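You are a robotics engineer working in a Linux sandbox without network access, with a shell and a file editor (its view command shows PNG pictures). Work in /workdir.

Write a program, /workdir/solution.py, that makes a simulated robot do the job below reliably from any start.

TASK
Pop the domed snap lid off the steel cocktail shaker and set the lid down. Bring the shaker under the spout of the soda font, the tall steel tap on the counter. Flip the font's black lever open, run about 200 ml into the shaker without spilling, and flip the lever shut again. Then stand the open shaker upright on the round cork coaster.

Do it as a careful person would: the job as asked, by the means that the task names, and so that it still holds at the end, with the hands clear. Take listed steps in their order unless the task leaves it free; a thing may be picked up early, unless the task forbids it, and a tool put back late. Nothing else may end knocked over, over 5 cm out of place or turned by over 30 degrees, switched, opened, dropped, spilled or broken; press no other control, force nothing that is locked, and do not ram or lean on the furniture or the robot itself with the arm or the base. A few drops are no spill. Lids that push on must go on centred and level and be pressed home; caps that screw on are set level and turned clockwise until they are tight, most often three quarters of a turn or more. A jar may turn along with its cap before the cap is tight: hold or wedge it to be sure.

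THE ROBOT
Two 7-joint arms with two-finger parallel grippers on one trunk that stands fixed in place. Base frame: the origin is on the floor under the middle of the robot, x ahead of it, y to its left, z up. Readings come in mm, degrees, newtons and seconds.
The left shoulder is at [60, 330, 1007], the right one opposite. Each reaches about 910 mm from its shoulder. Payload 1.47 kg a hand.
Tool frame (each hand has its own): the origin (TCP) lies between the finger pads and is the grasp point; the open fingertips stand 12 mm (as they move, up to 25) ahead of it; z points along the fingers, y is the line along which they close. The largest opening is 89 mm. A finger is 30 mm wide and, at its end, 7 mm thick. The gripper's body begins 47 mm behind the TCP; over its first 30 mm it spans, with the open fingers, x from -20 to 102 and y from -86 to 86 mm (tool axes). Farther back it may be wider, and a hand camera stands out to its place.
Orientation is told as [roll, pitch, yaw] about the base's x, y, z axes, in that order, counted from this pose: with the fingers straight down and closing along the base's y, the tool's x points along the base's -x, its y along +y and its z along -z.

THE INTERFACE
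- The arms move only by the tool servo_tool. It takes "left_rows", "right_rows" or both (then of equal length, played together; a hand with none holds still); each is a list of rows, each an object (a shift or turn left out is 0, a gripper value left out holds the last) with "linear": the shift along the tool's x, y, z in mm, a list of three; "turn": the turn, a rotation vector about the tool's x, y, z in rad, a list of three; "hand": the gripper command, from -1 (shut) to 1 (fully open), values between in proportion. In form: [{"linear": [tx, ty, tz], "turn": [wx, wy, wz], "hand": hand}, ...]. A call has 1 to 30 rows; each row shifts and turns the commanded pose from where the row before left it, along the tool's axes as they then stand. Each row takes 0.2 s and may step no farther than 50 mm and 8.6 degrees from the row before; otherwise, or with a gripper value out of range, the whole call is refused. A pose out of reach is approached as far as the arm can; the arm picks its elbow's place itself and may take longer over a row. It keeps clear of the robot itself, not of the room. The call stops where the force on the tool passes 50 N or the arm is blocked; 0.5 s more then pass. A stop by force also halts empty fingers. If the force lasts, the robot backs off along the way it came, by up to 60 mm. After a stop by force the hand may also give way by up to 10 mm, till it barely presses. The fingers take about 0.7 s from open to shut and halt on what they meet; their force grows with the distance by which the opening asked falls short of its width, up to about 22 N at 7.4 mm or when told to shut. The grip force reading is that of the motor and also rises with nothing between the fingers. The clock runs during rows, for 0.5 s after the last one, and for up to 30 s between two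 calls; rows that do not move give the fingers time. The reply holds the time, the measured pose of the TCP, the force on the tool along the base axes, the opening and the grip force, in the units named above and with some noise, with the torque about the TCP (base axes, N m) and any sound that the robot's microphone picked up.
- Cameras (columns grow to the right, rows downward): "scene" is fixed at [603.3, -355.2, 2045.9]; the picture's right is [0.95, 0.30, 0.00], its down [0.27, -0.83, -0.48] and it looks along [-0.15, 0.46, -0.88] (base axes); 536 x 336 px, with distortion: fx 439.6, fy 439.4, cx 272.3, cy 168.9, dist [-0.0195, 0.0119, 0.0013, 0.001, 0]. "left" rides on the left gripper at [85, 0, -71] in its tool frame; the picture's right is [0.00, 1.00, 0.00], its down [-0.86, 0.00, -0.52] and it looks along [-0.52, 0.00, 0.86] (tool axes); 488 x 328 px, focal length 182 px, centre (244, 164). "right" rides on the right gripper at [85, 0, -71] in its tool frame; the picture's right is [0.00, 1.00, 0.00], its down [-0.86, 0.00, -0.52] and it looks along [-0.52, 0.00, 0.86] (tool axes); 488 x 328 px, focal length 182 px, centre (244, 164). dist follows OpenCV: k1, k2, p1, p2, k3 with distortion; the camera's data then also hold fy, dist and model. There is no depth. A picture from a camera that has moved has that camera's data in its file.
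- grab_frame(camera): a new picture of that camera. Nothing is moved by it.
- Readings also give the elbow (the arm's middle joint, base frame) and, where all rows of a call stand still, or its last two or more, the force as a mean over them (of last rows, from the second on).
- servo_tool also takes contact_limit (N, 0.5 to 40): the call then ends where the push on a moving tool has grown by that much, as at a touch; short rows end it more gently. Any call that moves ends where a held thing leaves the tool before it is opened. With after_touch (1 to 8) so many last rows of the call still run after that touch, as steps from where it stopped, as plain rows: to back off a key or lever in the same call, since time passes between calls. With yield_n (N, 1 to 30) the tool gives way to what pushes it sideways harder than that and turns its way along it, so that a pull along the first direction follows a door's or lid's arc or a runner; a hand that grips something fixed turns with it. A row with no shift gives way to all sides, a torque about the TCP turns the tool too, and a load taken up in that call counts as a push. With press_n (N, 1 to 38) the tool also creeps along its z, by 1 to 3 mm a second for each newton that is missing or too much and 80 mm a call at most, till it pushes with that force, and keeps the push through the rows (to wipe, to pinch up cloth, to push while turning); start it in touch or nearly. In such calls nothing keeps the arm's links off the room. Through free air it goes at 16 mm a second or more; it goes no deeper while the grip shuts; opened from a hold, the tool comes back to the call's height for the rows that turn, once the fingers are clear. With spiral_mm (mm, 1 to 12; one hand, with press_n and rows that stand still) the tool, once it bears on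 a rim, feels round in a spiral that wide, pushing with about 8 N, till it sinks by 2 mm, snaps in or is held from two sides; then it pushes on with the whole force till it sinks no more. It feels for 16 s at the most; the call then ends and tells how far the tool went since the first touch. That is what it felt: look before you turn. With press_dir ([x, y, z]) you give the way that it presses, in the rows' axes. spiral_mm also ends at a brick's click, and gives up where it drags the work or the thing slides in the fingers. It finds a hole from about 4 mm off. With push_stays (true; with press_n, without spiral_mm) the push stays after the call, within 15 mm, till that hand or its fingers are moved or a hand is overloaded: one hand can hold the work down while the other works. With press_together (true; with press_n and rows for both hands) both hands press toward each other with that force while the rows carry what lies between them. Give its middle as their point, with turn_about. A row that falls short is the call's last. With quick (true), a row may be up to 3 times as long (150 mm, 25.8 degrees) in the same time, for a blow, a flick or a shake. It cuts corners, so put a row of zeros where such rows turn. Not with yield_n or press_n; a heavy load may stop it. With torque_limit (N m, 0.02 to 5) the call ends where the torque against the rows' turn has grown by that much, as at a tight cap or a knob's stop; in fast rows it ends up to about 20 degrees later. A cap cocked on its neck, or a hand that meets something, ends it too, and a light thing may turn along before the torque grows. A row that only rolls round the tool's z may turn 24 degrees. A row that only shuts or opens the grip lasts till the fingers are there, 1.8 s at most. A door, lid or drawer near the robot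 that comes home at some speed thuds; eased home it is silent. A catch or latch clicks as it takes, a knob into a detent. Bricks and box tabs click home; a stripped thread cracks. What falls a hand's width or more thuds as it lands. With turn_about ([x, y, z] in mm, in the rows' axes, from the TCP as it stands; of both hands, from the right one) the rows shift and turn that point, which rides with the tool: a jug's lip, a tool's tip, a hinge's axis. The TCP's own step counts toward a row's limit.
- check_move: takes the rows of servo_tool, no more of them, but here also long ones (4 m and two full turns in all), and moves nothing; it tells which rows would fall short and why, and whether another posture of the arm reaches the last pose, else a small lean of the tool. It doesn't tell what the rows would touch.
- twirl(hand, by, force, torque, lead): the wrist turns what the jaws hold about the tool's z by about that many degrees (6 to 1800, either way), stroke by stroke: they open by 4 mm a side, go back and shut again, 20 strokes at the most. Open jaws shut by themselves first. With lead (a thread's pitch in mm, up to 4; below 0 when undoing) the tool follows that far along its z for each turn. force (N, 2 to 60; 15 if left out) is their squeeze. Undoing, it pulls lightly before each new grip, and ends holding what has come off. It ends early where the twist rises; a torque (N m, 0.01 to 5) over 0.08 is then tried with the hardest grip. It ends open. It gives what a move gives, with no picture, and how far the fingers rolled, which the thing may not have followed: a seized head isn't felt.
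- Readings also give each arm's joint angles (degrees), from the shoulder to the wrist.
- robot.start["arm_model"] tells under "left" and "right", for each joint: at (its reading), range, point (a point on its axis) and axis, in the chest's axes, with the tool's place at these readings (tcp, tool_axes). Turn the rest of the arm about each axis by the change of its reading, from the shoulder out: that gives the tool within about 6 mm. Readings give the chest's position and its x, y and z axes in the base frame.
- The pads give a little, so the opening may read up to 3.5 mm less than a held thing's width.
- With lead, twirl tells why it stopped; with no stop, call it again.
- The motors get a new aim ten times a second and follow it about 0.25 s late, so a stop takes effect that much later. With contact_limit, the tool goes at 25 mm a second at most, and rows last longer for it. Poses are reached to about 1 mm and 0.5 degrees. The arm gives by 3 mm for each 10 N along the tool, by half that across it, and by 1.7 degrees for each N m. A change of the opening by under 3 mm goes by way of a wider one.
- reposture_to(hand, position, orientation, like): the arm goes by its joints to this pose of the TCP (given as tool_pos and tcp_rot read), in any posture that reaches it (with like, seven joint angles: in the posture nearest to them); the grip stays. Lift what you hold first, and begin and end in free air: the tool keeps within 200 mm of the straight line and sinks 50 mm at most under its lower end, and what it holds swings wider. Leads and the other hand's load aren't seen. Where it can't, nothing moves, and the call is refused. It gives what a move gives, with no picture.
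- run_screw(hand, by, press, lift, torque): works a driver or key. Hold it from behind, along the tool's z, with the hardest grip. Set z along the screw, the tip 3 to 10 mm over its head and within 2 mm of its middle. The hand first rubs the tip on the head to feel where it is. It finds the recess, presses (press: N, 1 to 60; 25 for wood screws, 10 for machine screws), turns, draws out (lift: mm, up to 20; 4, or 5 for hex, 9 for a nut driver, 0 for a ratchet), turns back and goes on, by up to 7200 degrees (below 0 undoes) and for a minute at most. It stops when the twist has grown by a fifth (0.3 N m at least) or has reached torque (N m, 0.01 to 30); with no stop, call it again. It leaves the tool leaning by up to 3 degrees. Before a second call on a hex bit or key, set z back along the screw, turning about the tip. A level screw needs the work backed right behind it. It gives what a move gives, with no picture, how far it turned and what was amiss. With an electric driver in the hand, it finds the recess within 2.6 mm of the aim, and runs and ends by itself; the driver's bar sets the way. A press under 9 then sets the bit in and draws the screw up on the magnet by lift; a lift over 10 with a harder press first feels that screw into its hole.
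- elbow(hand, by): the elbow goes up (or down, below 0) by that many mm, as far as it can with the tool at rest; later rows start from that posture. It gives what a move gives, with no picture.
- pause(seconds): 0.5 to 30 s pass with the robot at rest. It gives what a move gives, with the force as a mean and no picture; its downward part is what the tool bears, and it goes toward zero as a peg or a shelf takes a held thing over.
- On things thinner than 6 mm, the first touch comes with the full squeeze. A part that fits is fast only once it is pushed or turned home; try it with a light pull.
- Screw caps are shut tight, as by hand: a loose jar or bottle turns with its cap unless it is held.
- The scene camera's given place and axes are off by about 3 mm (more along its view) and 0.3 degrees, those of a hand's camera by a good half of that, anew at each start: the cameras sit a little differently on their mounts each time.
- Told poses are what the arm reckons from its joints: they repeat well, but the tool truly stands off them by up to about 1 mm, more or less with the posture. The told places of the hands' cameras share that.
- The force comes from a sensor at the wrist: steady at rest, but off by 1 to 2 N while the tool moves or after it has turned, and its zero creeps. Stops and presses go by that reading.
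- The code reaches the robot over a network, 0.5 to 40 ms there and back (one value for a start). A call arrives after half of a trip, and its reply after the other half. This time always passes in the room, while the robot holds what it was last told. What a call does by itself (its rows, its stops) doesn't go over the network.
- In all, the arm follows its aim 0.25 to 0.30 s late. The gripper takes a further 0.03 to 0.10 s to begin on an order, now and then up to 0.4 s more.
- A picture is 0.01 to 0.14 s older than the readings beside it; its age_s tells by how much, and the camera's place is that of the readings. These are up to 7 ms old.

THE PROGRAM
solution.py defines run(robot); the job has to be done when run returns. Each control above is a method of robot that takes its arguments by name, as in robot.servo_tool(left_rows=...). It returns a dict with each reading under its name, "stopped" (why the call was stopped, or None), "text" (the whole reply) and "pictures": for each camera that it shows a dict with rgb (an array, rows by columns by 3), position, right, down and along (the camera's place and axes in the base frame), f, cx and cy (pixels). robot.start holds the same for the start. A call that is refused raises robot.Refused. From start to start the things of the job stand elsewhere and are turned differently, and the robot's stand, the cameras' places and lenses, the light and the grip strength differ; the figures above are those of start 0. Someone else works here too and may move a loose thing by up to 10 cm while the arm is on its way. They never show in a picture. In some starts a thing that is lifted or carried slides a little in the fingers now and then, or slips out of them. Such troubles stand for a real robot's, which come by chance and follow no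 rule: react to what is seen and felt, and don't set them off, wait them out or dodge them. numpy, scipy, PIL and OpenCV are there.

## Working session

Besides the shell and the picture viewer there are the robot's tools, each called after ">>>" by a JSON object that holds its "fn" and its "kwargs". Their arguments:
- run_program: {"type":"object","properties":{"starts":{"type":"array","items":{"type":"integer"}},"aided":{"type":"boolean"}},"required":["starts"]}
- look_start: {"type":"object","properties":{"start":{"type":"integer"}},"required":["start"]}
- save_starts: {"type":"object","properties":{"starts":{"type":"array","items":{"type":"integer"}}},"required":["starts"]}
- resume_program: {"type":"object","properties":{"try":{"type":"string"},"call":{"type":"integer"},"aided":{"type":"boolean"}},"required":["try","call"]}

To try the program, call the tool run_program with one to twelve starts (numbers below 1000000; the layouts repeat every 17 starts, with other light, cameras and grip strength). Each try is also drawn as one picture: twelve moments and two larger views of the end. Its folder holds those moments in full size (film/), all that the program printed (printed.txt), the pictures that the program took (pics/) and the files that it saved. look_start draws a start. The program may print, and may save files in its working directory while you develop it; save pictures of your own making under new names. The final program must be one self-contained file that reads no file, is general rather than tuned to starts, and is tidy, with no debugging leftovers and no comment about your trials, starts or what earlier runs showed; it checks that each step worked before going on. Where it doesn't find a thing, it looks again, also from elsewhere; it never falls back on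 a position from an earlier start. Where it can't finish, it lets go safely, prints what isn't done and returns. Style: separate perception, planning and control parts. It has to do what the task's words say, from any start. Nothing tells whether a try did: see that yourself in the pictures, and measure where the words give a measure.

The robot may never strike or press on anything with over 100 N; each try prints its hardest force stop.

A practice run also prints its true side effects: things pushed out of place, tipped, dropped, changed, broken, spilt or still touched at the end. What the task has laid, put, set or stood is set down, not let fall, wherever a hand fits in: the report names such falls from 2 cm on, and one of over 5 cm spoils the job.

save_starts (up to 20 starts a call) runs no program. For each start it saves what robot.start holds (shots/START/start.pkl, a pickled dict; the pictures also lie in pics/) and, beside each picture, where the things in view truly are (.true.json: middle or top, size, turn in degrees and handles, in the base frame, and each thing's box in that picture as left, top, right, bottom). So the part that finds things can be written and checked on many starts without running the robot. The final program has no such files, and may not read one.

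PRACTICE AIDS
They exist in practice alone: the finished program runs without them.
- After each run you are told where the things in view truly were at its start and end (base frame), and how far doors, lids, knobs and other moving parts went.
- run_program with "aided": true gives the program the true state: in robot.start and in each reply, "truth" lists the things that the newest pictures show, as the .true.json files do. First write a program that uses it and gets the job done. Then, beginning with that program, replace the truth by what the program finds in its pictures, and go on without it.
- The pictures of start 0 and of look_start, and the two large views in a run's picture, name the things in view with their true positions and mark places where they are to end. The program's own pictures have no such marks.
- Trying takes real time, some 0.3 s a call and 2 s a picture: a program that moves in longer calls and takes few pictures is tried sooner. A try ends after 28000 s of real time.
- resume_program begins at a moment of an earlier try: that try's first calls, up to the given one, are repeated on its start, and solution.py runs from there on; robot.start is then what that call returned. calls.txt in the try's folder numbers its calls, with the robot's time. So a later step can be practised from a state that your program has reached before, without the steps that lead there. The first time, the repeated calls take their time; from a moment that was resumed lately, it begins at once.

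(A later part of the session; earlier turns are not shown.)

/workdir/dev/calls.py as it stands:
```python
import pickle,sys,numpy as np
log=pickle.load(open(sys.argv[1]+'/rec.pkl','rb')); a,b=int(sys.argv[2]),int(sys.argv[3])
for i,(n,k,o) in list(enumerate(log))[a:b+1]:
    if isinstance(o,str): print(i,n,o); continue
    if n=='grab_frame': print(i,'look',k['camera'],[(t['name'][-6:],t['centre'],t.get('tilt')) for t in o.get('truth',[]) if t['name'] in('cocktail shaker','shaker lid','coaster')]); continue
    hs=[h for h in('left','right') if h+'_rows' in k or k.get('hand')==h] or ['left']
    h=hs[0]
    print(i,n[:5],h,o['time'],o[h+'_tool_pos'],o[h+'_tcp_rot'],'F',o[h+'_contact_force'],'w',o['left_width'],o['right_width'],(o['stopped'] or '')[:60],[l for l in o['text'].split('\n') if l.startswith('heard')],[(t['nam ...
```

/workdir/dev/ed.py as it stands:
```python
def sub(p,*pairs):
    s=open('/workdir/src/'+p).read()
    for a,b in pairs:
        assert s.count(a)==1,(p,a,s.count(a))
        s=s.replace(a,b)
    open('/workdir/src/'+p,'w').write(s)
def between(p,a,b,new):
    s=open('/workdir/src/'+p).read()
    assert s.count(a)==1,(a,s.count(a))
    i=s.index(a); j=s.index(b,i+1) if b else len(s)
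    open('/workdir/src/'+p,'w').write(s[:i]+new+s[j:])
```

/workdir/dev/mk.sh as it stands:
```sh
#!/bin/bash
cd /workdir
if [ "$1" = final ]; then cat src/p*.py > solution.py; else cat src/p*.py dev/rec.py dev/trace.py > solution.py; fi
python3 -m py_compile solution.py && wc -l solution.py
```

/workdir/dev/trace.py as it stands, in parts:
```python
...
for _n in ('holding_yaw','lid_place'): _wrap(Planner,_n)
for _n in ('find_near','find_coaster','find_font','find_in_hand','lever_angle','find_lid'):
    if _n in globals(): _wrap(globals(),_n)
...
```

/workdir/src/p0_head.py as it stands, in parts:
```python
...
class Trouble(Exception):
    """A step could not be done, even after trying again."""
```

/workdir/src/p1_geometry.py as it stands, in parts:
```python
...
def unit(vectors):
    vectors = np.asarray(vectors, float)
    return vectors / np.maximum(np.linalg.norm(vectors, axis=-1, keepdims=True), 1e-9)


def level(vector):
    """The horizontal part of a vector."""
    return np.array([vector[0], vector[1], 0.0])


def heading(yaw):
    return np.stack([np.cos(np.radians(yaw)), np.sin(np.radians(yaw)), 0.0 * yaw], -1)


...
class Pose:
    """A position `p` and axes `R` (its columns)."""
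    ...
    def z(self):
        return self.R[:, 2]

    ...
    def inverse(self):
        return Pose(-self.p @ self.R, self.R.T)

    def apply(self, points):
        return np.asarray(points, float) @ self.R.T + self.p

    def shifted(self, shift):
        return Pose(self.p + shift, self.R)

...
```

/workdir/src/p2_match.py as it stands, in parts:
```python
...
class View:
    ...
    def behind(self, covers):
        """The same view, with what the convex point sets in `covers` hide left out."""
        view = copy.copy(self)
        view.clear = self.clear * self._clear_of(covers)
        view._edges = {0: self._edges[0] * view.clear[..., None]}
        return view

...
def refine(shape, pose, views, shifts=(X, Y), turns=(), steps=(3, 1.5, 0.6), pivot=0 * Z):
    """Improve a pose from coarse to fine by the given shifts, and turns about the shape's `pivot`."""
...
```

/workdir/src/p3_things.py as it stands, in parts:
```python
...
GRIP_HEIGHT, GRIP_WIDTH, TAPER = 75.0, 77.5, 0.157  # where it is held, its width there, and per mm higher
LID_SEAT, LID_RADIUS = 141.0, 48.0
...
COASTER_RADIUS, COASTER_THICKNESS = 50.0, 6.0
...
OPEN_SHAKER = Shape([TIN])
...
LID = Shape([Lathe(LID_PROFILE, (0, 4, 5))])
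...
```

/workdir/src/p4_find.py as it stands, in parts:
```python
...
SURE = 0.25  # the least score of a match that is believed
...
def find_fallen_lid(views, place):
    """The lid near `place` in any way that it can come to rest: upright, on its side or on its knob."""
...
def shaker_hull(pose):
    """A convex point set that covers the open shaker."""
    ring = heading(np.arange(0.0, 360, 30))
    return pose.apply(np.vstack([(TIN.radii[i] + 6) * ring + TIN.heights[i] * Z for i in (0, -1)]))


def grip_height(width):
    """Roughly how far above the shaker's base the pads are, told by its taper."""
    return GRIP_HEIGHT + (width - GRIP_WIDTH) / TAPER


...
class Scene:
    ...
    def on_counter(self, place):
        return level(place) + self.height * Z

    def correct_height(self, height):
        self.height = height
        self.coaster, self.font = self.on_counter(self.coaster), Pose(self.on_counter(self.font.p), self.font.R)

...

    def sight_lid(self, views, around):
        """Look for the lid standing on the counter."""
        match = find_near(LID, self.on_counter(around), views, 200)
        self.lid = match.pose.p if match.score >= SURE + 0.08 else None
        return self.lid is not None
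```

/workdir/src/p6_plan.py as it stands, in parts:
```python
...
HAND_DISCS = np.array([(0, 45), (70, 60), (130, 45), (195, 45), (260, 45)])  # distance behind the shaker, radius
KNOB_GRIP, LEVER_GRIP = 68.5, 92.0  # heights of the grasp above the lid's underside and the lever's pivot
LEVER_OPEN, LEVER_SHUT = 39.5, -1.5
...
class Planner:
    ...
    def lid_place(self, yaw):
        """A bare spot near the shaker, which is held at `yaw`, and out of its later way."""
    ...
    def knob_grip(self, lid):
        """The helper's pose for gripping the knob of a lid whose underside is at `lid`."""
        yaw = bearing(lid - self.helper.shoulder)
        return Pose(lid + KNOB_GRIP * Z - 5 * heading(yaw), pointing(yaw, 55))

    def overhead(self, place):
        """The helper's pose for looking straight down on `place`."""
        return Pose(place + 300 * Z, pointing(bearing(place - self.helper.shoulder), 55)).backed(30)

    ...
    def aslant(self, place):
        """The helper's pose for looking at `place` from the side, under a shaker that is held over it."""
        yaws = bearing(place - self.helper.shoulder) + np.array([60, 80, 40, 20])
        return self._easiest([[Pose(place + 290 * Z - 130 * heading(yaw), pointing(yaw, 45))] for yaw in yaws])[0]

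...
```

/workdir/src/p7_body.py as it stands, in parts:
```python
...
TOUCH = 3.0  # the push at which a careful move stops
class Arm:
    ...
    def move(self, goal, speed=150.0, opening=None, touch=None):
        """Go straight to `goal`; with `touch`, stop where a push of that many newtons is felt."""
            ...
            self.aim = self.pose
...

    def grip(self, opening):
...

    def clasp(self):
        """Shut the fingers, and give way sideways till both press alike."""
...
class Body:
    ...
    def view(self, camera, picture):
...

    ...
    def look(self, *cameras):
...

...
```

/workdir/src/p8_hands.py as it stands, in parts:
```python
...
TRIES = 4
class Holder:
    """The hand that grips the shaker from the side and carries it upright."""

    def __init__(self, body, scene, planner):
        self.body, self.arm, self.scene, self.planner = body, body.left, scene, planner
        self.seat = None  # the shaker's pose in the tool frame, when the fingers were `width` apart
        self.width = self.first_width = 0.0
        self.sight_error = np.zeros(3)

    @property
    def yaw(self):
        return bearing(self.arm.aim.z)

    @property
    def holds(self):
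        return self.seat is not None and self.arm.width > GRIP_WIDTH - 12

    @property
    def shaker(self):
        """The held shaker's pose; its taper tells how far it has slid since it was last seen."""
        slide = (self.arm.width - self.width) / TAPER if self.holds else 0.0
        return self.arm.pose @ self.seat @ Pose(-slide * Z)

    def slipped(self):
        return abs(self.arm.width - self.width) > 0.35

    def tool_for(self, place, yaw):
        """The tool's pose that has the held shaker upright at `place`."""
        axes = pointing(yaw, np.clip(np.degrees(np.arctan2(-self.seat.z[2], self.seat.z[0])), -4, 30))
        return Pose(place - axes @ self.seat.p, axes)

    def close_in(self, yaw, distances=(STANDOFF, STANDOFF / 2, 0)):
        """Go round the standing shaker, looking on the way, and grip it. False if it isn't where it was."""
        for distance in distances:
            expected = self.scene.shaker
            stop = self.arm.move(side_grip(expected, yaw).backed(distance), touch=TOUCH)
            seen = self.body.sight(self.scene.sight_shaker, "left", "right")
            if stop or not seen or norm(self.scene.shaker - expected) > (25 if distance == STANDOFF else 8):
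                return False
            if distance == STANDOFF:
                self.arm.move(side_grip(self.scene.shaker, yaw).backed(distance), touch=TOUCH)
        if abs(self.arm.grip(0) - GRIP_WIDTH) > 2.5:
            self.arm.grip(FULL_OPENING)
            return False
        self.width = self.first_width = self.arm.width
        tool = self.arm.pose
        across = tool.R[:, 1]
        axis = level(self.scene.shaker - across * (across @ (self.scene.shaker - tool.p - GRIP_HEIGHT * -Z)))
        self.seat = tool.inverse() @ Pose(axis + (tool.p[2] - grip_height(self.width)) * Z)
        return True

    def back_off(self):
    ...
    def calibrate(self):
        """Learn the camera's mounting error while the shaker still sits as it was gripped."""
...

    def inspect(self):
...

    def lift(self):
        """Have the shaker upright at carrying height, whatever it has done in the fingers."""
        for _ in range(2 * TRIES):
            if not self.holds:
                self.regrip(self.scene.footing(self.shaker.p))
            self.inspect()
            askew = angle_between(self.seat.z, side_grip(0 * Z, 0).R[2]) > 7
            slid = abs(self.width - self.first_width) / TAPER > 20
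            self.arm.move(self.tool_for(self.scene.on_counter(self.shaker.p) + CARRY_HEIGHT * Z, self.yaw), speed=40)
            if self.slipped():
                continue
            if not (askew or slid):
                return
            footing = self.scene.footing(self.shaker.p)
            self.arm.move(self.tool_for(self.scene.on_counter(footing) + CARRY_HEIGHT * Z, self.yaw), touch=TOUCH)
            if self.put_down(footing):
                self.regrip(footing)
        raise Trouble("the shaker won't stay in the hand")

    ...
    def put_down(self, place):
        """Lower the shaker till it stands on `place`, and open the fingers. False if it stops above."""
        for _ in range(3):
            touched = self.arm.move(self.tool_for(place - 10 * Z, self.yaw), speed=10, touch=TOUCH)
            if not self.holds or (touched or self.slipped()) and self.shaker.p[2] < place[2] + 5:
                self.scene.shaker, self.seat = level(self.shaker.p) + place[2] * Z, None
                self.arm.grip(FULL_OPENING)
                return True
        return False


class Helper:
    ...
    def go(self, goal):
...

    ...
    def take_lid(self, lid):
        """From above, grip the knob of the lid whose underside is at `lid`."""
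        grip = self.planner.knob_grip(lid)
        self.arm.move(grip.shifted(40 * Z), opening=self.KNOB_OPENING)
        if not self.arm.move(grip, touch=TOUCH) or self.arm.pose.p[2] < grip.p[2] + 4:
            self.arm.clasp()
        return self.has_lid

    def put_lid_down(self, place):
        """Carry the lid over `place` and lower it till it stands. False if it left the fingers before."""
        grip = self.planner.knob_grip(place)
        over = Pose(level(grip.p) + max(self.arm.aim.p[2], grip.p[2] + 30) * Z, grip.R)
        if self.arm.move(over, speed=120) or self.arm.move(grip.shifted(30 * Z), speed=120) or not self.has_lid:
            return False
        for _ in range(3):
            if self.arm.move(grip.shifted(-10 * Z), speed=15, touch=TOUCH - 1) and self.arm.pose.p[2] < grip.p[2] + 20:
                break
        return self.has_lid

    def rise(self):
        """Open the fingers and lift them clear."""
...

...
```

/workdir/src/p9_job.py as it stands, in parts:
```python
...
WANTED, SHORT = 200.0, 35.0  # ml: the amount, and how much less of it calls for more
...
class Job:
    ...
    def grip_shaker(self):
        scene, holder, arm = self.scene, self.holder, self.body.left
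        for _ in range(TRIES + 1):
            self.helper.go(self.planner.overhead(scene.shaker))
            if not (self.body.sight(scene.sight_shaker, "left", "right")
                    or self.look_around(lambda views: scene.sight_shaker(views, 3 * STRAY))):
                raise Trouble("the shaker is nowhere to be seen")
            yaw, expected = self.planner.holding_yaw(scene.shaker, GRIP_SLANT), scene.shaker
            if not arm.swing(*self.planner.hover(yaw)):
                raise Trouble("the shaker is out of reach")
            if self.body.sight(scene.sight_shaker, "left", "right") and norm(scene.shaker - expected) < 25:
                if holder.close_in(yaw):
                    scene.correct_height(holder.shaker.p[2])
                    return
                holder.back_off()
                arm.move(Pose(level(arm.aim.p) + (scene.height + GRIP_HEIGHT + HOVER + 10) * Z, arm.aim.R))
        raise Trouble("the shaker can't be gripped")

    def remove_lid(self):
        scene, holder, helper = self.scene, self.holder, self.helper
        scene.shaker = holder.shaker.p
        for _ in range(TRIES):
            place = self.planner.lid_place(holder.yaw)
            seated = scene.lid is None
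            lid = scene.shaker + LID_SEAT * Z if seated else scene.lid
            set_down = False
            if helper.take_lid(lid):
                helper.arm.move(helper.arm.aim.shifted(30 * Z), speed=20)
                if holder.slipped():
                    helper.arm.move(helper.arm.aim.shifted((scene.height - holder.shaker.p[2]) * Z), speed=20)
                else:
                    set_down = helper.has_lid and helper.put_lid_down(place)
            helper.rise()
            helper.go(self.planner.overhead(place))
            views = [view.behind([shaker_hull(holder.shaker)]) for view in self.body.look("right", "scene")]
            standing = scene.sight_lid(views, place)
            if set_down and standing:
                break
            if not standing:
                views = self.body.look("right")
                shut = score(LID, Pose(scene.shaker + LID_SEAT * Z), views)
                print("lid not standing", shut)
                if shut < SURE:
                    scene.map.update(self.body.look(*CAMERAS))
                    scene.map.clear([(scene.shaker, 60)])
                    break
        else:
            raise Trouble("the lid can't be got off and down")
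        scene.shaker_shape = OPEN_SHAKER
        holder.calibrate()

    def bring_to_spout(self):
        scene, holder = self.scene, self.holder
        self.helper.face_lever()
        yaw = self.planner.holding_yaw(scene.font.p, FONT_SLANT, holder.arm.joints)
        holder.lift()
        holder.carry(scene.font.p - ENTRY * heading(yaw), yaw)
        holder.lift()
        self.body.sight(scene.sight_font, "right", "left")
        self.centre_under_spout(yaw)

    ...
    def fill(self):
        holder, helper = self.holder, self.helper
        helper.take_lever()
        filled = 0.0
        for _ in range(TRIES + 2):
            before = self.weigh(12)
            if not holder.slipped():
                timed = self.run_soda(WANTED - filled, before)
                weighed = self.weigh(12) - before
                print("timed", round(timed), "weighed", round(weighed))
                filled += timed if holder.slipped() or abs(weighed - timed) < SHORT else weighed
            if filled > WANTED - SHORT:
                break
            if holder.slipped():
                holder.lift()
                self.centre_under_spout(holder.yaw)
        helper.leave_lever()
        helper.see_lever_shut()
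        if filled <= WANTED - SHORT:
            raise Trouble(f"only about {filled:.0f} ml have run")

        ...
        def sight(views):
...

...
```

View /workdir/view/m.png

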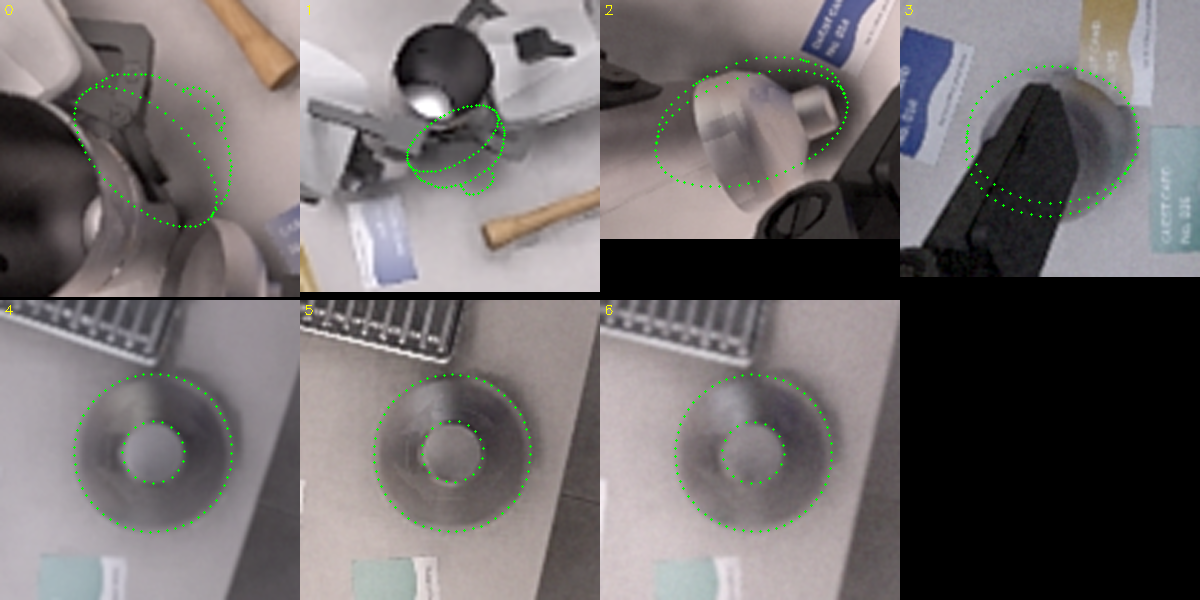

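```bash
cd /workdir; python3 - <<'E'
exec(open('dev/ed.py').read())
sub('p6_plan.py',("KNOB_GRIP, LEVER_GRIP = 68.5, 92.0  # heights of the grasp above the lid's underside and the lever's pivot",
 "KNOB_GRIP = 65.0  # height of the grasp above the lid's underside, with the fingertips on the dome\nLEVER_GRIP = 92.0  # height of the grasp above the lever's pivot"))
between('p4_find.py','    def sight_lid(self',None,'''    def sight_lid(self, views):
        match = refine(LID, Pose(self.lid), views)
        if match.score >= SURE:
            self.lid = match.pose.p
        return match.score >= SURE


''')
between('p8_hands.py','    @property\n    def shaker(self)','    def tool_for','''    @property
    def shaker(self):
        return self.arm.pose @ self.seat

    def slipped(self):
        """The shaker tapers, so the fingers move when it slides between them."""
        return abs(self.arm.width - self.width) > 0.25

''')
sub('p8_hands.py',("if abs(self.arm.grip(0) - GRIP_WIDTH) > 2.5:","if abs(self.arm.grip(0) - GRIP_WIDTH) > 3:"),
('''        self.width = self.first_width = self.arm.width
        tool = self.arm.pose
        across = tool.R[:, 1]
        axis = level(self.scene.shaker - across * (across @ (self.scene.shaker - tool.p - GRIP_HEIGHT * -Z)))
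        self.seat = tool.inverse() @ Pose(axis + (tool.p[2] - grip_height(self.width)) * Z)
        return True
''','''        across = unit(level(self.arm.pose.R[:, 1]))
        self.stands_at(self.scene.shaker + across * (across @ (self.arm.pose.p - self.scene.shaker)))
        return True

    def stands_at(self, place):
        """Note that the gripped shaker stands at `place`."""
        self.scene.shaker, self.seat, self.width = place, self.arm.pose.inverse() @ Pose(place), self.arm.width
'''),
("self.width = self.first_width = 0.0","self.width = 0.0"),
("slid = abs(self.width - self.first_width) / TAPER > 20","slid = abs(self.seat.inverse().p[2] - GRIP_HEIGHT) > 20"),
('''            if not self.holds or (touched or self.slipped()) and self.shaker.p[2] < place[2] + 5:
''','''            if self.holds and self.slipped() and self.scene.shaker_shape is OPEN_SHAKER:
                self.inspect()
            if not self.holds or self.shaker.p[2] < place[2] + (6 if touched else -5):
'''),
('''        grip = self.planner.knob_grip(lid)
        self.arm.move(grip.shifted(40 * Z), opening=self.KNOB_OPENING)
        if not self.arm.move(grip, touch=TOUCH) or self.arm.pose.p[2] < grip.p[2] + 4:
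            self.arm.clasp()
        return self.has_lid
''','''        grip = self.planner.knob_grip(lid)
        self.arm.move(grip.shifted(45 * Z), opening=self.KNOB_OPENING)
        if not self.arm.move(grip.shifted(-4 * Z), touch=TOUCH) or self.arm.pose.p[2] < grip.p[2] + 4:
            self.arm.clasp()
        return self.has_lid
'''),
("self.arm.move(grip.shifted(30 * Z), speed=120) or","self.arm.move(grip.shifted(32 * Z), speed=120) or"),
("grip.p[2] + 30) * Z","grip.p[2] + 32) * Z"),
("self.arm.pose.p[2] < grip.p[2] + 20:","self.arm.pose.p[2] < grip.p[2] + 22:"),
)
sub('p9_job.py',('''                if holder.close_in(yaw):
                    scene.correct_height(holder.shaker.p[2])
                    return
''','''                if holder.close_in(yaw):
                    return
'''),
("filled += timed if holder.slipped() or abs(weighed - timed) < SHORT else weighed","filled += weighed if weighed < timed - 2 * SHORT and not holder.slipped() else timed"))
between('p9_job.py','    def remove_lid(self)','    def bring_to_spout','''    def remove_lid(self):
        scene, holder, helper = self.scene, self.holder, self.helper
        for attempt in range(TRIES):
            place = self.planner.lid_place(holder.yaw)
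            lifted = self.pop_lid(attempt == 0) if scene.lid is None else helper.take_lid(scene.lid)
            set_down = lifted and helper.put_lid_down(place)
            last_place = scene.on_counter(helper.arm.pose.p)
            helper.rise()
            if set_down:
                scene.lid = place
                helper.go(self.planner.overhead(place))
                if self.body.sight(scene.sight_lid, "right"):
                    break
            if not self.find_lid(last_place):
                break
        else:
            raise Trouble("the lid can't be got off and down")
        scene.shaker_shape = OPEN_SHAKER
        holder.calibrate()

    def pop_lid(self, measure):
        """Pull the lid off the held shaker. With `measure`, the touch on its dome gives the counter's height."""
        scene, holder, arm = self.scene, self.holder, self.helper.arm
        if not self.helper.take_lid(scene.shaker + LID_SEAT * Z):
            return False
        seated = arm.pose
        if measure:
            scene.correct_height(seated.p[2] - KNOB_GRIP - LID_SEAT)
            holder.stands_at(scene.on_counter(scene.shaker))
        arm.move(seated.shifted(32 * Z), speed=20)
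        if holder.arm.width < holder.width - 3:
            arm.move(seated, speed=20)
            return False
        return self.helper.has_lid

    def find_lid(self, place):
        """Look where the lid has got to. True if it is upright, on the shaker or on the counter."""
        scene, views = self.scene, []
        self.helper.go(self.planner.overhead(scene.shaker))
        views += self.body.look("right")
        if refine(LID, Pose(scene.shaker + LID_SEAT * Z), views).score > 2 * SURE:
            scene.lid = None
            return True
        for pose in self.planner.overhead(place), self.planner.aslant(place):
            self.helper.go(pose)
            views += self.body.look("right")
        covers = [shaker_hull(Pose(scene.shaker)), scene.coaster + (COASTER_RADIUS + 5) * heading(np.arange(0.0, 360, 30))]
        match = find_fallen_lid([view.behind(covers) for view in views + self.body.look("scene")], place)
        print("fallen lid", match.pose.p.round(), match.pose.z.round(2), match.score)
        scene.lid = scene.on_counter(match.pose.apply(30 * Z))
        return match.pose.z[2] > 0.9

''')
sub('p8_hands.py',('''        grip = self.planner.knob_grip(place)
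        over =''','''        grip = self.planner.knob_grip(place)
        if self.arm.aim.p[2] < grip.p[2] + 32:
            self.arm.move(self.arm.aim.shifted((grip.p[2] + 32 - self.arm.aim.p[2]) * Z), speed=40)
        over ='''),
("over = Pose(level(grip.p) + max(self.arm.aim.p[2], grip.p[2] + 32) * Z, grip.R)","over = Pose(level(grip.p) + self.arm.aim.p[2] * Z, grip.R)"))
E
sed -i "s/'find_lid'/'find_fallen_lid'/" dev/trace.py; dev/mk.sh
```

```text
1534 solution.py
```

>>> {"fn": "run_program", "kwargs": {"starts": [4,8,5,10,13], "aided": true}}

```text
start 4: the program ran to its end; ended at 194 s after 117 calls; force stops 0; side effects: none; picture: runs/013_start4/film.png
truly, at the start (base frame, mm): cocktail shaker middle [460.0, 120.0, 975.0], turned -90.0 degrees; coaster middle [430.0, -80.0, 903.0], turned -90.0 degrees; shaker lid middle [460.0, 120.0, 1069.0], turned -90.0 degrees; guest card middle [570.0, -150.0, 900.0], turned 17.0 degrees
truly, at the end (base frame, mm): cocktail shaker middle [435.0, -77.0, 981.0], turned -103.0 degrees; coaster middle [430.0, -80.0, 903.0], turned -90.0 degrees; shaker lid middle [362.0, 42.0, 929.0], turned -85.0 degrees; guest card middle [580.0, 50.0, 900.0], turned -1.0 degrees; guest card middle [600.0, -50.0, 900.0], turned 8.0 degrees; guest card middle [570.0, -150.0, 900.0], turned 17.0 degrees; muddler middle [585.0, 250.0, 914.0], turned -82.0 degrees; soda font lever middle [865.0, -70.0, 1246.0], turned to -0.0 degrees (shut 0.0, open 40.0); drip tray grate middle [810.0, -70.0, 911.0], turned -90.0 degrees; soda font drip tray middle [810.0, -70.0, 909.0], turned -90.0 degrees
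truly, parts that move: soda font lever turns from 0 (shut) to 40 (open) degrees: 0 at the start, 0 to 39.9 on the way, -0 at the end; syrup pump slides from 0 (shut) to 20 (open) mm: -0 at the start, -0 to -0 on the way, -0 at the end
timed 234 weighed 217
Done: the filled shaker stands on the coaster.

start 8: the program ran to its end; ended at 196 s after 118 calls; force stops 0; side effects: none; picture: runs/013_start8/film.png
truly, at the start (base frame, mm): cocktail shaker middle [360.0, 170.0, 975.0], turned -90.0 degrees; coaster middle [330.0, -30.0, 903.0], turned -90.0 degrees; shaker lid middle [360.0, 170.0, 1069.0], turned -90.0 degrees; guest card middle [470.0, -100.0, 900.0], turned 17.0 degrees
truly, at the end (base frame, mm): cocktail shaker middle [329.0, -27.0, 981.0], turned -108.0 degrees; coaster middle [330.0, -30.0, 903.0], turned -90.0 degrees; shaker lid middle [266.0, 85.0, 929.0], turned -85.0 degrees; guest card middle [480.0, 100.0, 900.0], turned -1.0 degrees; guest card middle [500.0, 0.0, 900.0], turned 8.0 degrees; guest card middle [470.0, -100.0, 900.0], turned 17.0 degrees; muddler middle [485.0, 300.0, 914.0], turned -82.0 degrees; soda font lever middle [765.0, -20.0, 1246.0], turned to 0.0 degrees (shut 0.0, open 40.0); drip tray grate middle [710.0, -20.0, 911.0], turned -90.0 degrees; soda font drip tray middle [710.0, -20.0, 909.0], turned -90.0 degrees
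truly, parts that move: soda font lever turns from 0 (shut) to 40 (open) degrees: 0 at the start, 0 to 39.3 on the way, 0 at the end; syrup pump slides from 0 (shut) to 20 (open) mm: -0 at the start, -0 to -0 on the way, -0 at the end
timed 198 weighed 226
Done: the filled shaker stands on the coaster.

start 5: the program ran to its end; ended at 198 s after 118 calls; force stops 0; side effects: none; picture: runs/013_start5/film.png
truly, at the start (base frame, mm): cocktail shaker middle [360.0, 70.0, 975.0], turned -90.0 degrees; coaster middle [330.0, -130.0, 903.0], turned -90.0 degrees; yellow-banded cup middle [490.0, 350.0, 941.0], turned -90.0 degrees; shaker lid middle [360.0, 70.0, 1069.0], turned -90.0 degrees; green-banded cup middle [515.0, 470.0, 941.0], turned -90.0 degrees; muddler middle [485.0, 200.0, 914.0], turned -82.0 degrees; red-banded cup middle [500.0, 600.0, 941.0], turned -90.0 degrees; blue-banded cup middle [630.0, 530.0, 941.0], turned -90.0 degrees; lid middle [840.0, 280.0, 1118.0], turned -98.0 degrees; lid middle [840.0, 410.0, 1129.0], turned -85.0 degrees
truly, at the end (base frame, mm): cocktail shaker middle [328.0, -129.0, 981.0], turned -115.0 degrees; coaster middle [330.0, -130.0, 903.0], turned -90.0 degrees; shaker lid middle [265.0, -19.0, 929.0], turned -80.0 degrees; guest card middle [480.0, 0.0, 900.0], turned -1.0 degrees; guest card middle [500.0, -100.0, 900.0], turned 8.0 degrees; guest card middle [470.0, -200.0, 900.0], turned 17.0 degrees; muddler middle [485.0, 200.0, 914.0], turned -82.0 degrees; soda font lever middle [765.0, -120.0, 1246.0], turned to 0.0 degrees (shut 0.0, open 40.0); drip tray grate middle [710.0, -120.0, 911.0], turned -90.0 degrees; soda font drip tray middle [710.0, -120.0, 909.0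], turned -90.0 degrees; yellow-banded cup middle [490.0, 350.0, 941.0], turned -90.0 degrees
truly, parts that move: soda font lever turns from 0 (shut) to 40 (open) degrees: 0 at the start, 0 to 39.1 on the way, 0 at the end; syrup pump slides from 0 (shut) to 20 (open) mm: -0 at the start, -0 to -0 on the way, -0 at the end
timed 209 weighed 162
Done: the filled shaker stands on the coaster.

start 10: the program ran to its end; ended at 202 s after 123 calls; force stops 0; side effects: none; picture: runs/013_start10/film.png
truly, at the start (base frame, mm): cocktail shaker middle [460.0, 120.0, 975.0], turned -90.0 degrees; coaster middle [430.0, -80.0, 903.0], turned -90.0 degrees; shaker lid middle [460.0, 120.0, 1069.0], turned -90.0 degrees; yellow-banded cup middle [590.0, 400.0, 941.0], turned -90.0 degrees; muddler middle [585.0, 250.0, 914.0], turned -82.0 degrees; guest card middle [570.0, -150.0, 900.0], turned 17.0 degrees
truly, at the end (base frame, mm): cocktail shaker middle [427.0, -79.0, 981.0], turned -113.0 degrees; coaster middle [430.0, -80.0, 903.0], turned -90.0 degrees; shaker lid middle [366.0, 35.0, 929.0], turned -86.0 degrees; guest card middle [580.0, 50.0, 900.0], turned -1.0 degrees; guest card middle [600.0, -50.0, 900.0], turned 8.0 degrees; guest card middle [570.0, -150.0, 900.0], turned 17.0 degrees; muddler middle [585.0, 250.0, 914.0], turned -82.0 degrees; soda font lever middle [865.0, -70.0, 1246.0], turned to -0.0 degrees (shut 0.0, open 40.0); drip tray grate middle [810.0, -70.0, 911.0], turned -90.0 degrees; soda font drip tray middle [810.0, -70.0, 909.0], turned -90.0 degrees
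truly, parts that move: soda font lever turns from 0 (shut) to 40 (open) degrees: 0 at the start, 0 to 40 on the way, -0 at the end; syrup pump slides from 0 (shut) to 20 (open) mm: -0 at the start, -0 to -0 on the way, -0 at the end
timed 216 weighed 213
Done: the filled shaker stands on the coaster.

start 13: the program ran to its end; ended at 230 s after 147 calls; force stops 0; side effects: none; picture: runs/013_start13/film.png
truly, at the start (base frame, mm): cocktail shaker middle [360.0, 70.0, 975.0], turned -90.0 degrees; coaster middle [330.0, -130.0, 903.0], turned -90.0 degrees; shaker lid middle [360.0, 70.0, 1069.0], turned -90.0 degrees; yellow-banded cup middle [490.0, 350.0, 941.0], turned -90.0 degrees; green-banded cup middle [515.0, 470.0, 941.0], turned -90.0 degrees; muddler middle [485.0, 200.0, 914.0], turned -82.0 degrees; red-banded cup middle [500.0, 600.0, 941.0], turned -90.0 degrees
truly, at the end (base frame, mm): cocktail shaker middle [334.0, -129.0, 981.0], turned -108.0 degrees; coaster middle [330.0, -132.0, 903.0], turned -90.0 degrees; shaker lid middle [341.0, -2.0, 931.0], turned 53.0 degrees; guest card middle [480.0, 0.0, 900.0], turned -1.0 degrees; guest card middle [500.0, -100.0, 900.0], turned 8.0 degrees; guest card middle [470.0, -200.0, 900.0], turned 17.0 degrees; muddler middle [485.0, 200.0, 914.0], turned -82.0 degrees; soda font lever middle [765.0, -120.0, 1246.0], turned to -0.0 degrees (shut 0.0, open 40.0); drip tray grate middle [710.0, -120.0, 911.0], turned -90.0 degrees; soda font drip tray middle [710.0, -120.0, 909.0], turned -90.0 degrees; syrup pump middle [811.0, 100.0, 1115.0], slid to -0.0 (shut 0.0, open 20.0)
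truly, parts that move: soda font lever turns from 0 (shut) to 40 (open) degrees: 0 at the start, 0 to 39.5 on the way, -0 at the end; syrup pump slides from 0 (shut) to 20 (open) mm: -0 at the start, -0 to -0 on the way, -0 at the end
fallen lid [384.  67. 961.] [ 0.  0. -1.] 0.6001629412342115
timed 216 weighed 212
Done: the filled shaker stands on the coaster.
```

```bash
cd /workdir; python3 dev/calls.py runs/013_start13 26 48 t | cut -c1-250; for n in 4 5 10; do grep -A5 "run_soda" runs/013_start$n/trace.txt | cut -c1-100; python3 dev/calls.py runs/013_start$n 70 84 | grep -v look | cut -c1-150; done; cat runs/013_start4/calls.txt | sed -n 72,82p | cut -c1-200
```

```text
26 servo right 38.5 [356.3, 66.0, 1150.2] [0.0, 34.9, -126.7] F [-0.3, -0.3, 0.1] w 77.7 60.1  [] [('ker', [359.0, 70.0, 975.0], 0), ('lid', [359.0, 70.0, 1070.0], 0)]
27 servo right 41.2 [355.9, 65.9, 1101.7] [0.1, 35.0, -126.7] F [0.8, 0.1, -0.6] w 77.7 60.1  [] [('ker', [359.0, 70.0, 975.0], 0), ('lid', [359.0, 70.0, 1070.0], 0)]
28 servo right 43.1 [355.8, 66.3, 1107.6] [0.0, 35.3, -126.6] F [-2.9, -0.5, 8.1] w 77.7 36.1  [] [('ker', [359.0, 70.0, 975.0], 0), ('lid', [360.0, 70.0, 1070.0], 0)]
29 servo right 45.5 [355.8, 65.8, 1133.7] [0.0, 34.9, -126.6] F [0.4, 0.3, -0.7] w 77.7 36.1  ['heard: pop'] [('ker', [359.0, 70.0, 975.0], 0), ('lid', [360.0, 70.0, 1096.0], 0)]
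30 servo right 47.5 [272.1, -28.6, 1139.3] [0.1, 35.2, -125.7] F [0.2, 0.1, -0.3] w 77.7 0.0 stopped in row 7 (right hand): the held thing left the tool; ['heard: thud'] [('ker', [359.0, 70.0, 975.0], 0), ('lid', [346.0, -62.0, 932.0], 125)]
31 servo right 48.7 [272.2, -28.6, 1139.4] [0.1, 35.2, -125.7] F [0.0, 0.3, -0.3] w 77.7 60.1  [] [('ker', [359.0, 70.0, 975.0], 0), ('lid', [331.0, -29.0, 932.0], 125)]
32 servo right 49.8 [271.9, -29.1, 1191.6] [0.0, 35.2, -125.7] F [0.6, 0.7, -0.3] w 77.7 60.1  [] [('ker', [359.0, 70.0, 975.0], 0), ('lid', [324.0, -24.0, 932.0], 125)]
33 servo right 51.0 [271.9, -29.1, 1191.5] [0.0, 35.2, -125.7] F [0.7, 0.1, -0.5] w 77.7 88.9  [] [('ker', [359.0, 70.0, 975.0], 0), ('lid', [324.0, -24.0, 932.0], 125)]
34 servo right 52.5 [349.0, 55.9, 1226.9] [0.0, 34.9, -126.7] F [0.6, 0.0, -0.2] w 77.7 88.9  [] [('ker', [359.0, 70.0, 975.0], 0), ('lid', [324.0, -24.0, 932.0], 125)]
35 look right [('shaker', [359.0, 70.0, 975.0], 0), ('oaster', [330.0, -132.0, 903.0], 0), ('er lid', [324.0, -24.0, 932.0], 125)]
36 servo right 54.3 [262.4, -42.5, 1226.5] [0.1, 35.1, -125.3] F [0.6, 0.2, -0.5] w 77.7 88.9  [] [('ker', [359.0, 70.0, 975.0], 0), ('lid', [324.0, -24.0, 932.0], 125)]
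37 look right [('shaker', [359.0, 70.0, 975.0], 0), ('oaster', [330.0, -132.0, 903.0], 0), ('er lid', [324.0, -24.0, 932.0], 125)]
38 servo right 56.7 [327.4, -146.9, 1191.6] [0.0, 45.0, -64.9] F [0.2, 0.4, 0.6] w 77.7 88.9  [] [('ker', [359.0, 70.0, 975.0], 0), ('lid', [324.0, -24.0, 932.0], 125)]
39 look right [('shaker', [359.0, 70.0, 975.0], 0), ('oaster', [330.0, -132.0, 903.0], 0), ('er lid', [324.0, -24.0, 932.0], 125)]
40 look scene [('shaker', [359.0, 70.0, 975.0], 0), ('oaster', [330.0, -132.0, 903.0], 0), ('er lid', [324.0, -24.0, 932.0], 125)]
41 look left [('shaker', [359.0, 70.0, 975.0], 0), ('oaster', [330.0, -132.0, 903.0], 0), ('er lid', [324.0, -24.0, 932.0], 125)]
42 servo right 66.8 [661.7, -143.1, 1300.4] [-0.3, 69.9, -166.7] F [0.4, 0.4, -0.5] w 77.7 88.9  [] [('ker', [359.0, 70.0, 975.0], 0), ('lid', [324.0, -24.0, 932.0], 125)]
43 look right [('shaker', [359.0, 70.0, 975.0], 0), ('oaster', [330.0, -132.0, 903.0], 0), ('er lid', [324.0, -24.0, 932.0], 125)]
44 look left [('shaker', [359.0, 70.0, 975.0], 0), ('oaster', [330.0, -132.0, 903.0], 0), ('er lid', [324.0, -24.0, 932.0], 125)]
45 look left [('shaker', [359.0, 70.0, 975.0], 0), ('oaster', [330.0, -132.0, 903.0], 0), ('er lid', [324.0, -24.0, 932.0], 125)]
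46 servo left 68.9 [358.6, 72.0, 1005.5] [2.1, 85.4, 86.2] F [0.2, -0.2, -2.0] w 77.7 88.9  [] [('ker', [358.0, 70.0, 1006.0], 0), ('lid', [324.0, -24.0, 932.0], 125)]
47 servo left 71.2 [381.1, 85.1, 1005.0] [3.1, 85.5, 89.2] F [0.0, -0.1, -2.0] w 80.1 88.9  [] [('ker', [383.0, 83.0, 982.0], 4), ('lid', [324.0, -24.0, 932.0], 125)]
48 look left [('shaker', [383.0, 83.0, 982.0], 4), ('oaster', [330.0, -132.0, 903.0], 0), ('er lid', [324.0, -24.0, 932.0], 125)]
  run_soda(200.0,191.8) -> 234.0  #71-75 t126 w77.6/22.7
    flip(0,39.5) -> 119.6  #71-72 t120 w77.6/22.4
    weigh(2.0) -> 270.3  #72-73 t122 w77.6/22.4
    weigh(1.0) -> 348.8  #73-74 t124 w77.6/22.4
    flip(39.5,-1.5) -> 126.1  #74-75 t126 w77.6/22.7
  weigh(12) -> 409.0  #75-76 t139 w77.6/22.7
70 servo right 105.4 [860.6, -71.3, 1263.4] [-0.1, 70.1, -165.6] F [1.6, 0.6, 0.8] w 77.6 22.4  [] 
71 pause left 117.9 [808.4, -68.3, 1005.4] [-4.5, 85.5, 117.4] F [0.3, 0.1, -2.0] w 77.6 22.4  [] 
72 servo right 119.6 [801.8, -70.8, 1238.6] [155.2, 69.5, -12.0] F [-0.4, 2.3, -0.3] w 77.6 22.4  [] 
73 pause left 122.1 [808.4, -69.2, 1005.4] [-4.3, 85.5, 117.6] F [0.2, 0.1, -3.1] w 77.6 22.4  [] 
74 pause left 123.7 [808.4, -69.2, 1005.3] [-4.3, 85.5, 117.6] F [0.2, 0.1, -3.7] w 77.6 22.4  [] 
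75 servo right 126.1 [861.7, -70.7, 1263.9] [-1.1, 68.7, -166.7] F [-27.9, -5.7, -1.4] w 77.6 22.7  [] 
76 pause left 138.6 [808.4, -69.0, 1005.5] [-4.6, 85.5, 117.3] F [0.1, 0.2, -4.0] w 77.6 22.7  [] 
77 servo right 141.2 [861.8, -70.5, 1263.5] [-1.2, 68.3, -166.9] F [-0.1, 0.0, -0.4] w 77.6 88.8  [] 
78 servo right 142.9 [764.9, -97.1, 1302.1] [-0.8, 68.4, -166.3] F [0.0, -0.2, -0.3] w 77.6 88.8  [] 
82 servo left 144.3 [809.7, -69.8, 1005.1] [-4.3, 85.5, 117.6] F [0.2, 0.2, -3.8] w 77.6 88.8  [] 
83 servo left 145.9 [798.1, -50.4, 1005.1] [-4.5, 85.5, 117.4] F [-0.1, -0.1, -4.0] w 77.6 88.8  [] 
84 servo left 147.5 [786.3, -33.4, 1005.1] [-3.9, 85.5, 117.7] F [0.2, 0.4, -4.2] w 77.6 88.8  [] 
  run_soda(200.0,193.8) -> 208.8  #74-78 t130 w74.8/22.8
    flip(0,39.5) -> 123.7  #74-75 t124 w74.8/22.8
    weigh(2.0) -> 268.3  #75-76 t126 w74.8/22.8
    weigh(1.0) -> 331.5  #76-77 t128 w74.8/22.8
    flip(39.5,-1.5) -> 129.5  #77-78 t130 w74.8/22.8
  weigh(12) -> 356.0  #78-79 t142 w74.8/22.8
71 servo right 102.5 [659.8, -145.6, 1299.0] [0.0, 69.9, -166.6] F [0.5, 0.2, -0.1] w 74.8 88.7  [] 
72 servo right 107.7 [760.2, -122.0, 1262.4] [0.0, 69.9, -166.6] F [-0.3, 0.4, 0.0] w 74.8 88.7  [] 
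73 servo right 109.3 [760.1, -121.8, 1262.4] [0.0, 69.9, -166.5] F [-0.5, 0.3, -0.2] w 74.8 22.8  [] 
74 pause left 121.8 [706.4, -121.1, 992.9] [-1.0, 84.3, 114.0] F [-0.1, 0.4, -1.7] w 74.8 22.8  [] 
75 servo right 123.7 [701.6, -121.9, 1238.1] [156.0, 69.6, -12.4] F [-1.0, 2.5, 0.7] w 74.8 22.8  [] 
76 pause left 126.2 [706.3, -120.8, 992.7] [-0.9, 84.2, 114.0] F [0.2, -0.1, -2.9] w 74.8 22.8  [] 
77 pause left 127.7 [706.3, -120.8, 992.6] [-0.9, 84.2, 114.0] F [-0.1, 0.1, -3.6] w 74.8 22.8  [] 
78 servo right 129.5 [759.0, -122.1, 1262.9] [-0.4, 68.4, -167.1] F [-14.5, -2.2, 0.8] w 74.8 22.8  [] 
79 pause left 142.0 [706.0, -120.8, 992.9] [-1.2, 84.2, 113.7] F [-0.1, 0.1, -3.3] w 74.8 22.8  [] 
80 servo right 144.2 [759.7, -122.2, 1262.3] [-0.2, 68.2, -167.1] F [-0.1, -0.4, 0.3] w 74.8 88.7  [] 
81 servo right 145.8 [666.5, -146.4, 1302.0] [-1.3, 69.0, -167.8] F [-0.3, 0.0, -0.5] w 74.8 88.7  [] 
  run_soda(200.0,196.9) -> 216.0  #77-81 t132 w76.5/22.7
    flip(0,39.5) -> 126.1  #77-78 t126 w76.5/22.7
    weigh(2.0) -> 280.5  #78-79 t129 w76.5/22.7
    weigh(1.0) -> 355.0  #79-80 t130 w76.5/22.4
    flip(39.5,-1.5) -> 132.1  #80-81 t132 w76.5/22.7
  weigh(12) -> 410.0  #81-82 t145 w76.5/22.7
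71 servo left 102.8 [806.4, -65.6, 1003.3] [-3.0, 84.8, 119.1] F [0.0, -0.2, -1.6] w 76.5 88.8  [] 
72 servo left 103.8 [806.4, -65.6, 1003.3] [-3.0, 84.8, 119.1] F [-0.1, 0.0, -1.9] w 76.5 88.8  [] 
74 servo right 105.1 [758.8, -96.8, 1299.1] [-0.6, 69.9, -166.5] F [-0.1, 0.2, -0.2] w 76.5 88.8  [] 
75 servo right 110.3 [859.4, -70.8, 1261.5] [-0.7, 69.9, -166.5] F [-0.2, -0.2, 0.0] w 76.5 88.8  [] 
76 servo right 111.7 [859.7, -71.6, 1261.6] [-0.6, 69.9, -166.4] F [0.2, -1.9, -0.1] w 76.5 22.7  [] 
77 pause left 124.2 [806.4, -65.7, 1003.3] [-3.1, 84.8, 119.1] F [0.0, 0.2, -1.9] w 76.5 22.7  [] 
78 servo right 126.1 [800.4, -71.4, 1236.9] [154.2, 69.5, -13.4] F [1.7, -2.2, 1.9] w 76.5 22.7  [] 
79 pause left 128.6 [806.4, -65.7, 1003.0] [-3.0, 84.8, 119.2] F [0.3, 0.1, -3.1] w 76.5 22.7  [] 
80 pause left 130.2 [806.4, -65.7, 1002.8] [-2.9, 84.8, 119.2] F [0.3, -0.1, -3.8] w 76.5 22.4  [] 
81 servo right 132.1 [859.6, -71.4, 1261.9] [-1.3, 68.8, -167.3] F [-27.0, -11.8, -3.6] w 76.5 22.7  [] 
82 pause left 144.7 [806.1, -65.6, 1003.4] [-3.5, 84.8, 118.7] F [0.1, 0.1, -3.9] w 76.5 22.7  [] 
83 servo right 147.3 [860.1, -71.3, 1262.0] [-1.7, 68.8, -167.5] F [-0.3, -0.4, -0.1] w 76.5 88.3  [] 
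84 servo right 148.9 [762.7, -96.3, 1301.0] [-1.5, 68.8, -167.4] F [-0.1, 0.0, -0.2] w 76.5 88.3  [] 
72 119.6 s servo_tool
73 122.1 s pause
74 123.7 s pause
75 126.1 s servo_tool
76 138.6 s pause
77 141.2 s servo_tool
78 142.9 s servo_tool
79 142.9 s grab_frame
80 143.0 s grab_frame
81 143.1 s grab_frame
82 144.3 s servo_tool
```

```bash
cd /workdir; grep -n "put_down" runs/013_start5/trace.txt runs/012_start0/trace.txt runs/013_start8/trace.txt runs/013_start4/trace.txt| cut -c1-140; cat > dev/weigh.py <<'E'


def run(robot):
    def call(**k): return robot.servo_tool(**k)
    def f(): return robot.pause(seconds=2)['left_mean force'][2]
    d=[]
    a=f()
    for i in range(8):
        call(left_rows=[{'hand':-1}]); call(left_rows=[{'linear':[4,0,0]}]*2+[{}]); b=f()
        call(left_rows=[{'linear':[-4,0,0]}]*2+[{}]); call(left_rows=[{'hand':1}]); c=f()
        d.append((a+c)/2-b); a=c
    import numpy as np
    print(np.round(d,2),'mean N',np.mean(d).round(3),'+-',(np.std(d)/7**.5).round(3))
E
cp dev/weigh.py solution.py
```

```text
runs/013_start5/trace.txt:77:  put_down([331.0, -129.0, 906.7]) -> True  #111-113 t193 w88.7/88.7
runs/012_start0/trace.txt:72:  put_down([328.5, -28.5, 897.2]) -> True  #114-116 t197 w88.8/88.8
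runs/013_start8/trace.txt:78:  put_down([328.5, -28.5, 906.6]) -> True  #111-113 t191 w88.8/88.8
runs/013_start4/trace.txt:78:  put_down([433.0, -80.5, 907.9]) -> True  #110-112 t189 w88.8/88.8
```

>>> {"fn": "resume_program", "kwargs": {"try": "013_start5", "call": 113, "aided": true}}

```text
start 5: the program ran to its end; ended at 281 s after 49 calls; force stops 0; side effects: none; picture: runs/014_start5/film.png
truly, at the start (base frame, mm): cocktail shaker middle [360.0, 70.0, 975.0], turned -90.0 degrees; coaster middle [330.0, -130.0, 903.0], turned -90.0 degrees; yellow-banded cup middle [490.0, 350.0, 941.0], turned -90.0 degrees; shaker lid middle [360.0, 70.0, 1069.0], turned -90.0 degrees; green-banded cup middle [515.0, 470.0, 941.0], turned -90.0 degrees; muddler middle [485.0, 200.0, 914.0], turned -82.0 degrees; red-banded cup middle [500.0, 600.0, 941.0], turned -90.0 degrees; blue-banded cup middle [630.0, 530.0, 941.0], turned -90.0 degrees; lid middle [840.0, 280.0, 1118.0], turned -98.0 degrees; lid middle [840.0, 410.0, 1129.0], turned -85.0 degrees
truly, at the end (base frame, mm): cocktail shaker middle [327.0, -130.0, 981.0], turned -114.0 degrees; coaster middle [329.0, -129.0, 903.0], turned -90.0 degrees; shaker lid middle [265.0, -19.0, 929.0], turned -80.0 degrees; guest card middle [470.0, -200.0, 900.0], turned 17.0 degrees; guest card middle [500.0, -100.0, 900.0], turned 8.0 degrees; guest card middle [480.0, 0.0, 900.0], turned -1.0 degrees; muddler middle [485.0, 200.0, 914.0], turned -82.0 degrees; drip tray grate middle [710.0, -120.0, 911.0], turned -90.0 degrees; soda font drip tray middle [710.0, -120.0, 909.0], turned -90.0 degrees; soda font lever middle [765.0, -120.0, 1246.0], turned to 0.0 degrees (shut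 0.0, open 40.0)
truly, parts that move: soda font lever turns from 0 (shut) to 40 (open) degrees: 0 at the start, 0 to 39.1 on the way, 0 at the end; syrup pump slides from 0 (shut) to 20 (open) mm: -0 at the start, -0 to -0 on the way, -0 at the end
[ 0.8  -3.22 -2.72 -2.91 -2.84 -3.25 -2.94 -2.82] mean N -2.486 +- 0.475
```

>>> {"fn": "resume_program", "kwargs": {"try": "012_start0", "call": 116, "aided": true}}

```text
start 0: the program ran to its end; ended at 279 s after 49 calls; force stops 0; side effects: none; picture: runs/015_start0/film.png
truly, at the start (base frame, mm): cocktail shaker middle [360.0, 170.0, 975.0], turned -90.0 degrees; coaster middle [330.0, -30.0, 903.0], turned -90.0 degrees; shaker lid middle [360.0, 170.0, 1069.0], turned -90.0 degrees; guest card middle [470.0, -100.0, 900.0], turned 17.0 degrees
truly, at the end (base frame, mm): cocktail shaker middle [329.0, -27.0, 981.0], turned -125.0 degrees; coaster middle [327.0, -31.0, 903.0], turned -90.0 degrees; shaker lid middle [266.0, 86.0, 929.0], turned -86.0 degrees; guest card middle [470.0, -100.0, 900.0], turned 17.0 degrees; guest card middle [500.0, 0.0, 900.0], turned 8.0 degrees; guest card middle [480.0, 100.0, 900.0], turned -1.0 degrees; muddler middle [485.0, 300.0, 914.0], turned -82.0 degrees; drip tray grate middle [710.0, -20.0, 911.0], turned -90.0 degrees; soda font drip tray middle [710.0, -20.0, 909.0], turned -90.0 degrees; soda font lever middle [765.0, -20.0, 1246.0], turned to 0.0 degrees (shut 0.0, open 40.0)
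truly, parts that move: soda font lever turns from 0 (shut) to 40 (open) degrees: 0 at the start, 0 to 40 on the way, 0 at the end; syrup pump slides from 0 (shut) to 20 (open) mm: -0 at the start, -0 to -0 on the way, -0 at the end
[3.9  4.38 4.11 3.68 4.12 4.14 4.02 4.2 ] mean N 4.068 +- 0.074
```

>>> {"fn": "resume_program", "kwargs": {"try": "013_start5", "call": 38, "aided": true}}

```text
start 5: the program ran to its end; ended at 142 s after 49 calls; force stops 0; side effects: none; picture: runs/016_start5/film.png
truly, at the start (base frame, mm): cocktail shaker middle [360.0, 70.0, 975.0], turned -90.0 degrees; coaster middle [330.0, -130.0, 903.0], turned -90.0 degrees; yellow-banded cup middle [490.0, 350.0, 941.0], turned -90.0 degrees; shaker lid middle [360.0, 70.0, 1069.0], turned -90.0 degrees; green-banded cup middle [515.0, 470.0, 941.0], turned -90.0 degrees; muddler middle [485.0, 200.0, 914.0], turned -82.0 degrees; red-banded cup middle [500.0, 600.0, 941.0], turned -90.0 degrees; blue-banded cup middle [630.0, 530.0, 941.0], turned -90.0 degrees; lid middle [840.0, 280.0, 1118.0], turned -98.0 degrees; lid middle [840.0, 410.0, 1129.0], turned -85.0 degrees
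truly, at the end (base frame, mm): cocktail shaker middle [359.0, 68.0, 975.0], turned -86.0 degrees; coaster middle [330.0, -130.0, 903.0], turned -90.0 degrees; shaker lid middle [265.0, -19.0, 929.0], turned -80.0 degrees; guest card middle [480.0, 0.0, 900.0], turned -1.0 degrees; muddler middle [485.0, 200.0, 914.0], turned -82.0 degrees; guest card middle [500.0, -100.0, 900.0], turned 8.0 degrees; guest card middle [470.0, -200.0, 900.0], turned 17.0 degrees; yellow-banded cup middle [490.0, 350.0, 941.0], turned -90.0 degrees; drip tray grate middle [710.0, -120.0, 911.0], turned -90.0 degrees; soda font drip tray middle [710.0, -120.0, 909.0], turned -90.0 degrees; green-banded cup middle [515.0, 470.0, 941.0], turned -90.0 degrees
truly, parts that move: soda font lever turns from 0 (shut) to 40 (open) degrees: 0 at the start, 0 to 0 on the way, 0 at the end
[1.37 1.48 1.98 0.2  1.99 1.91 2.16 2.44] mean N 1.691 +- 0.246
```

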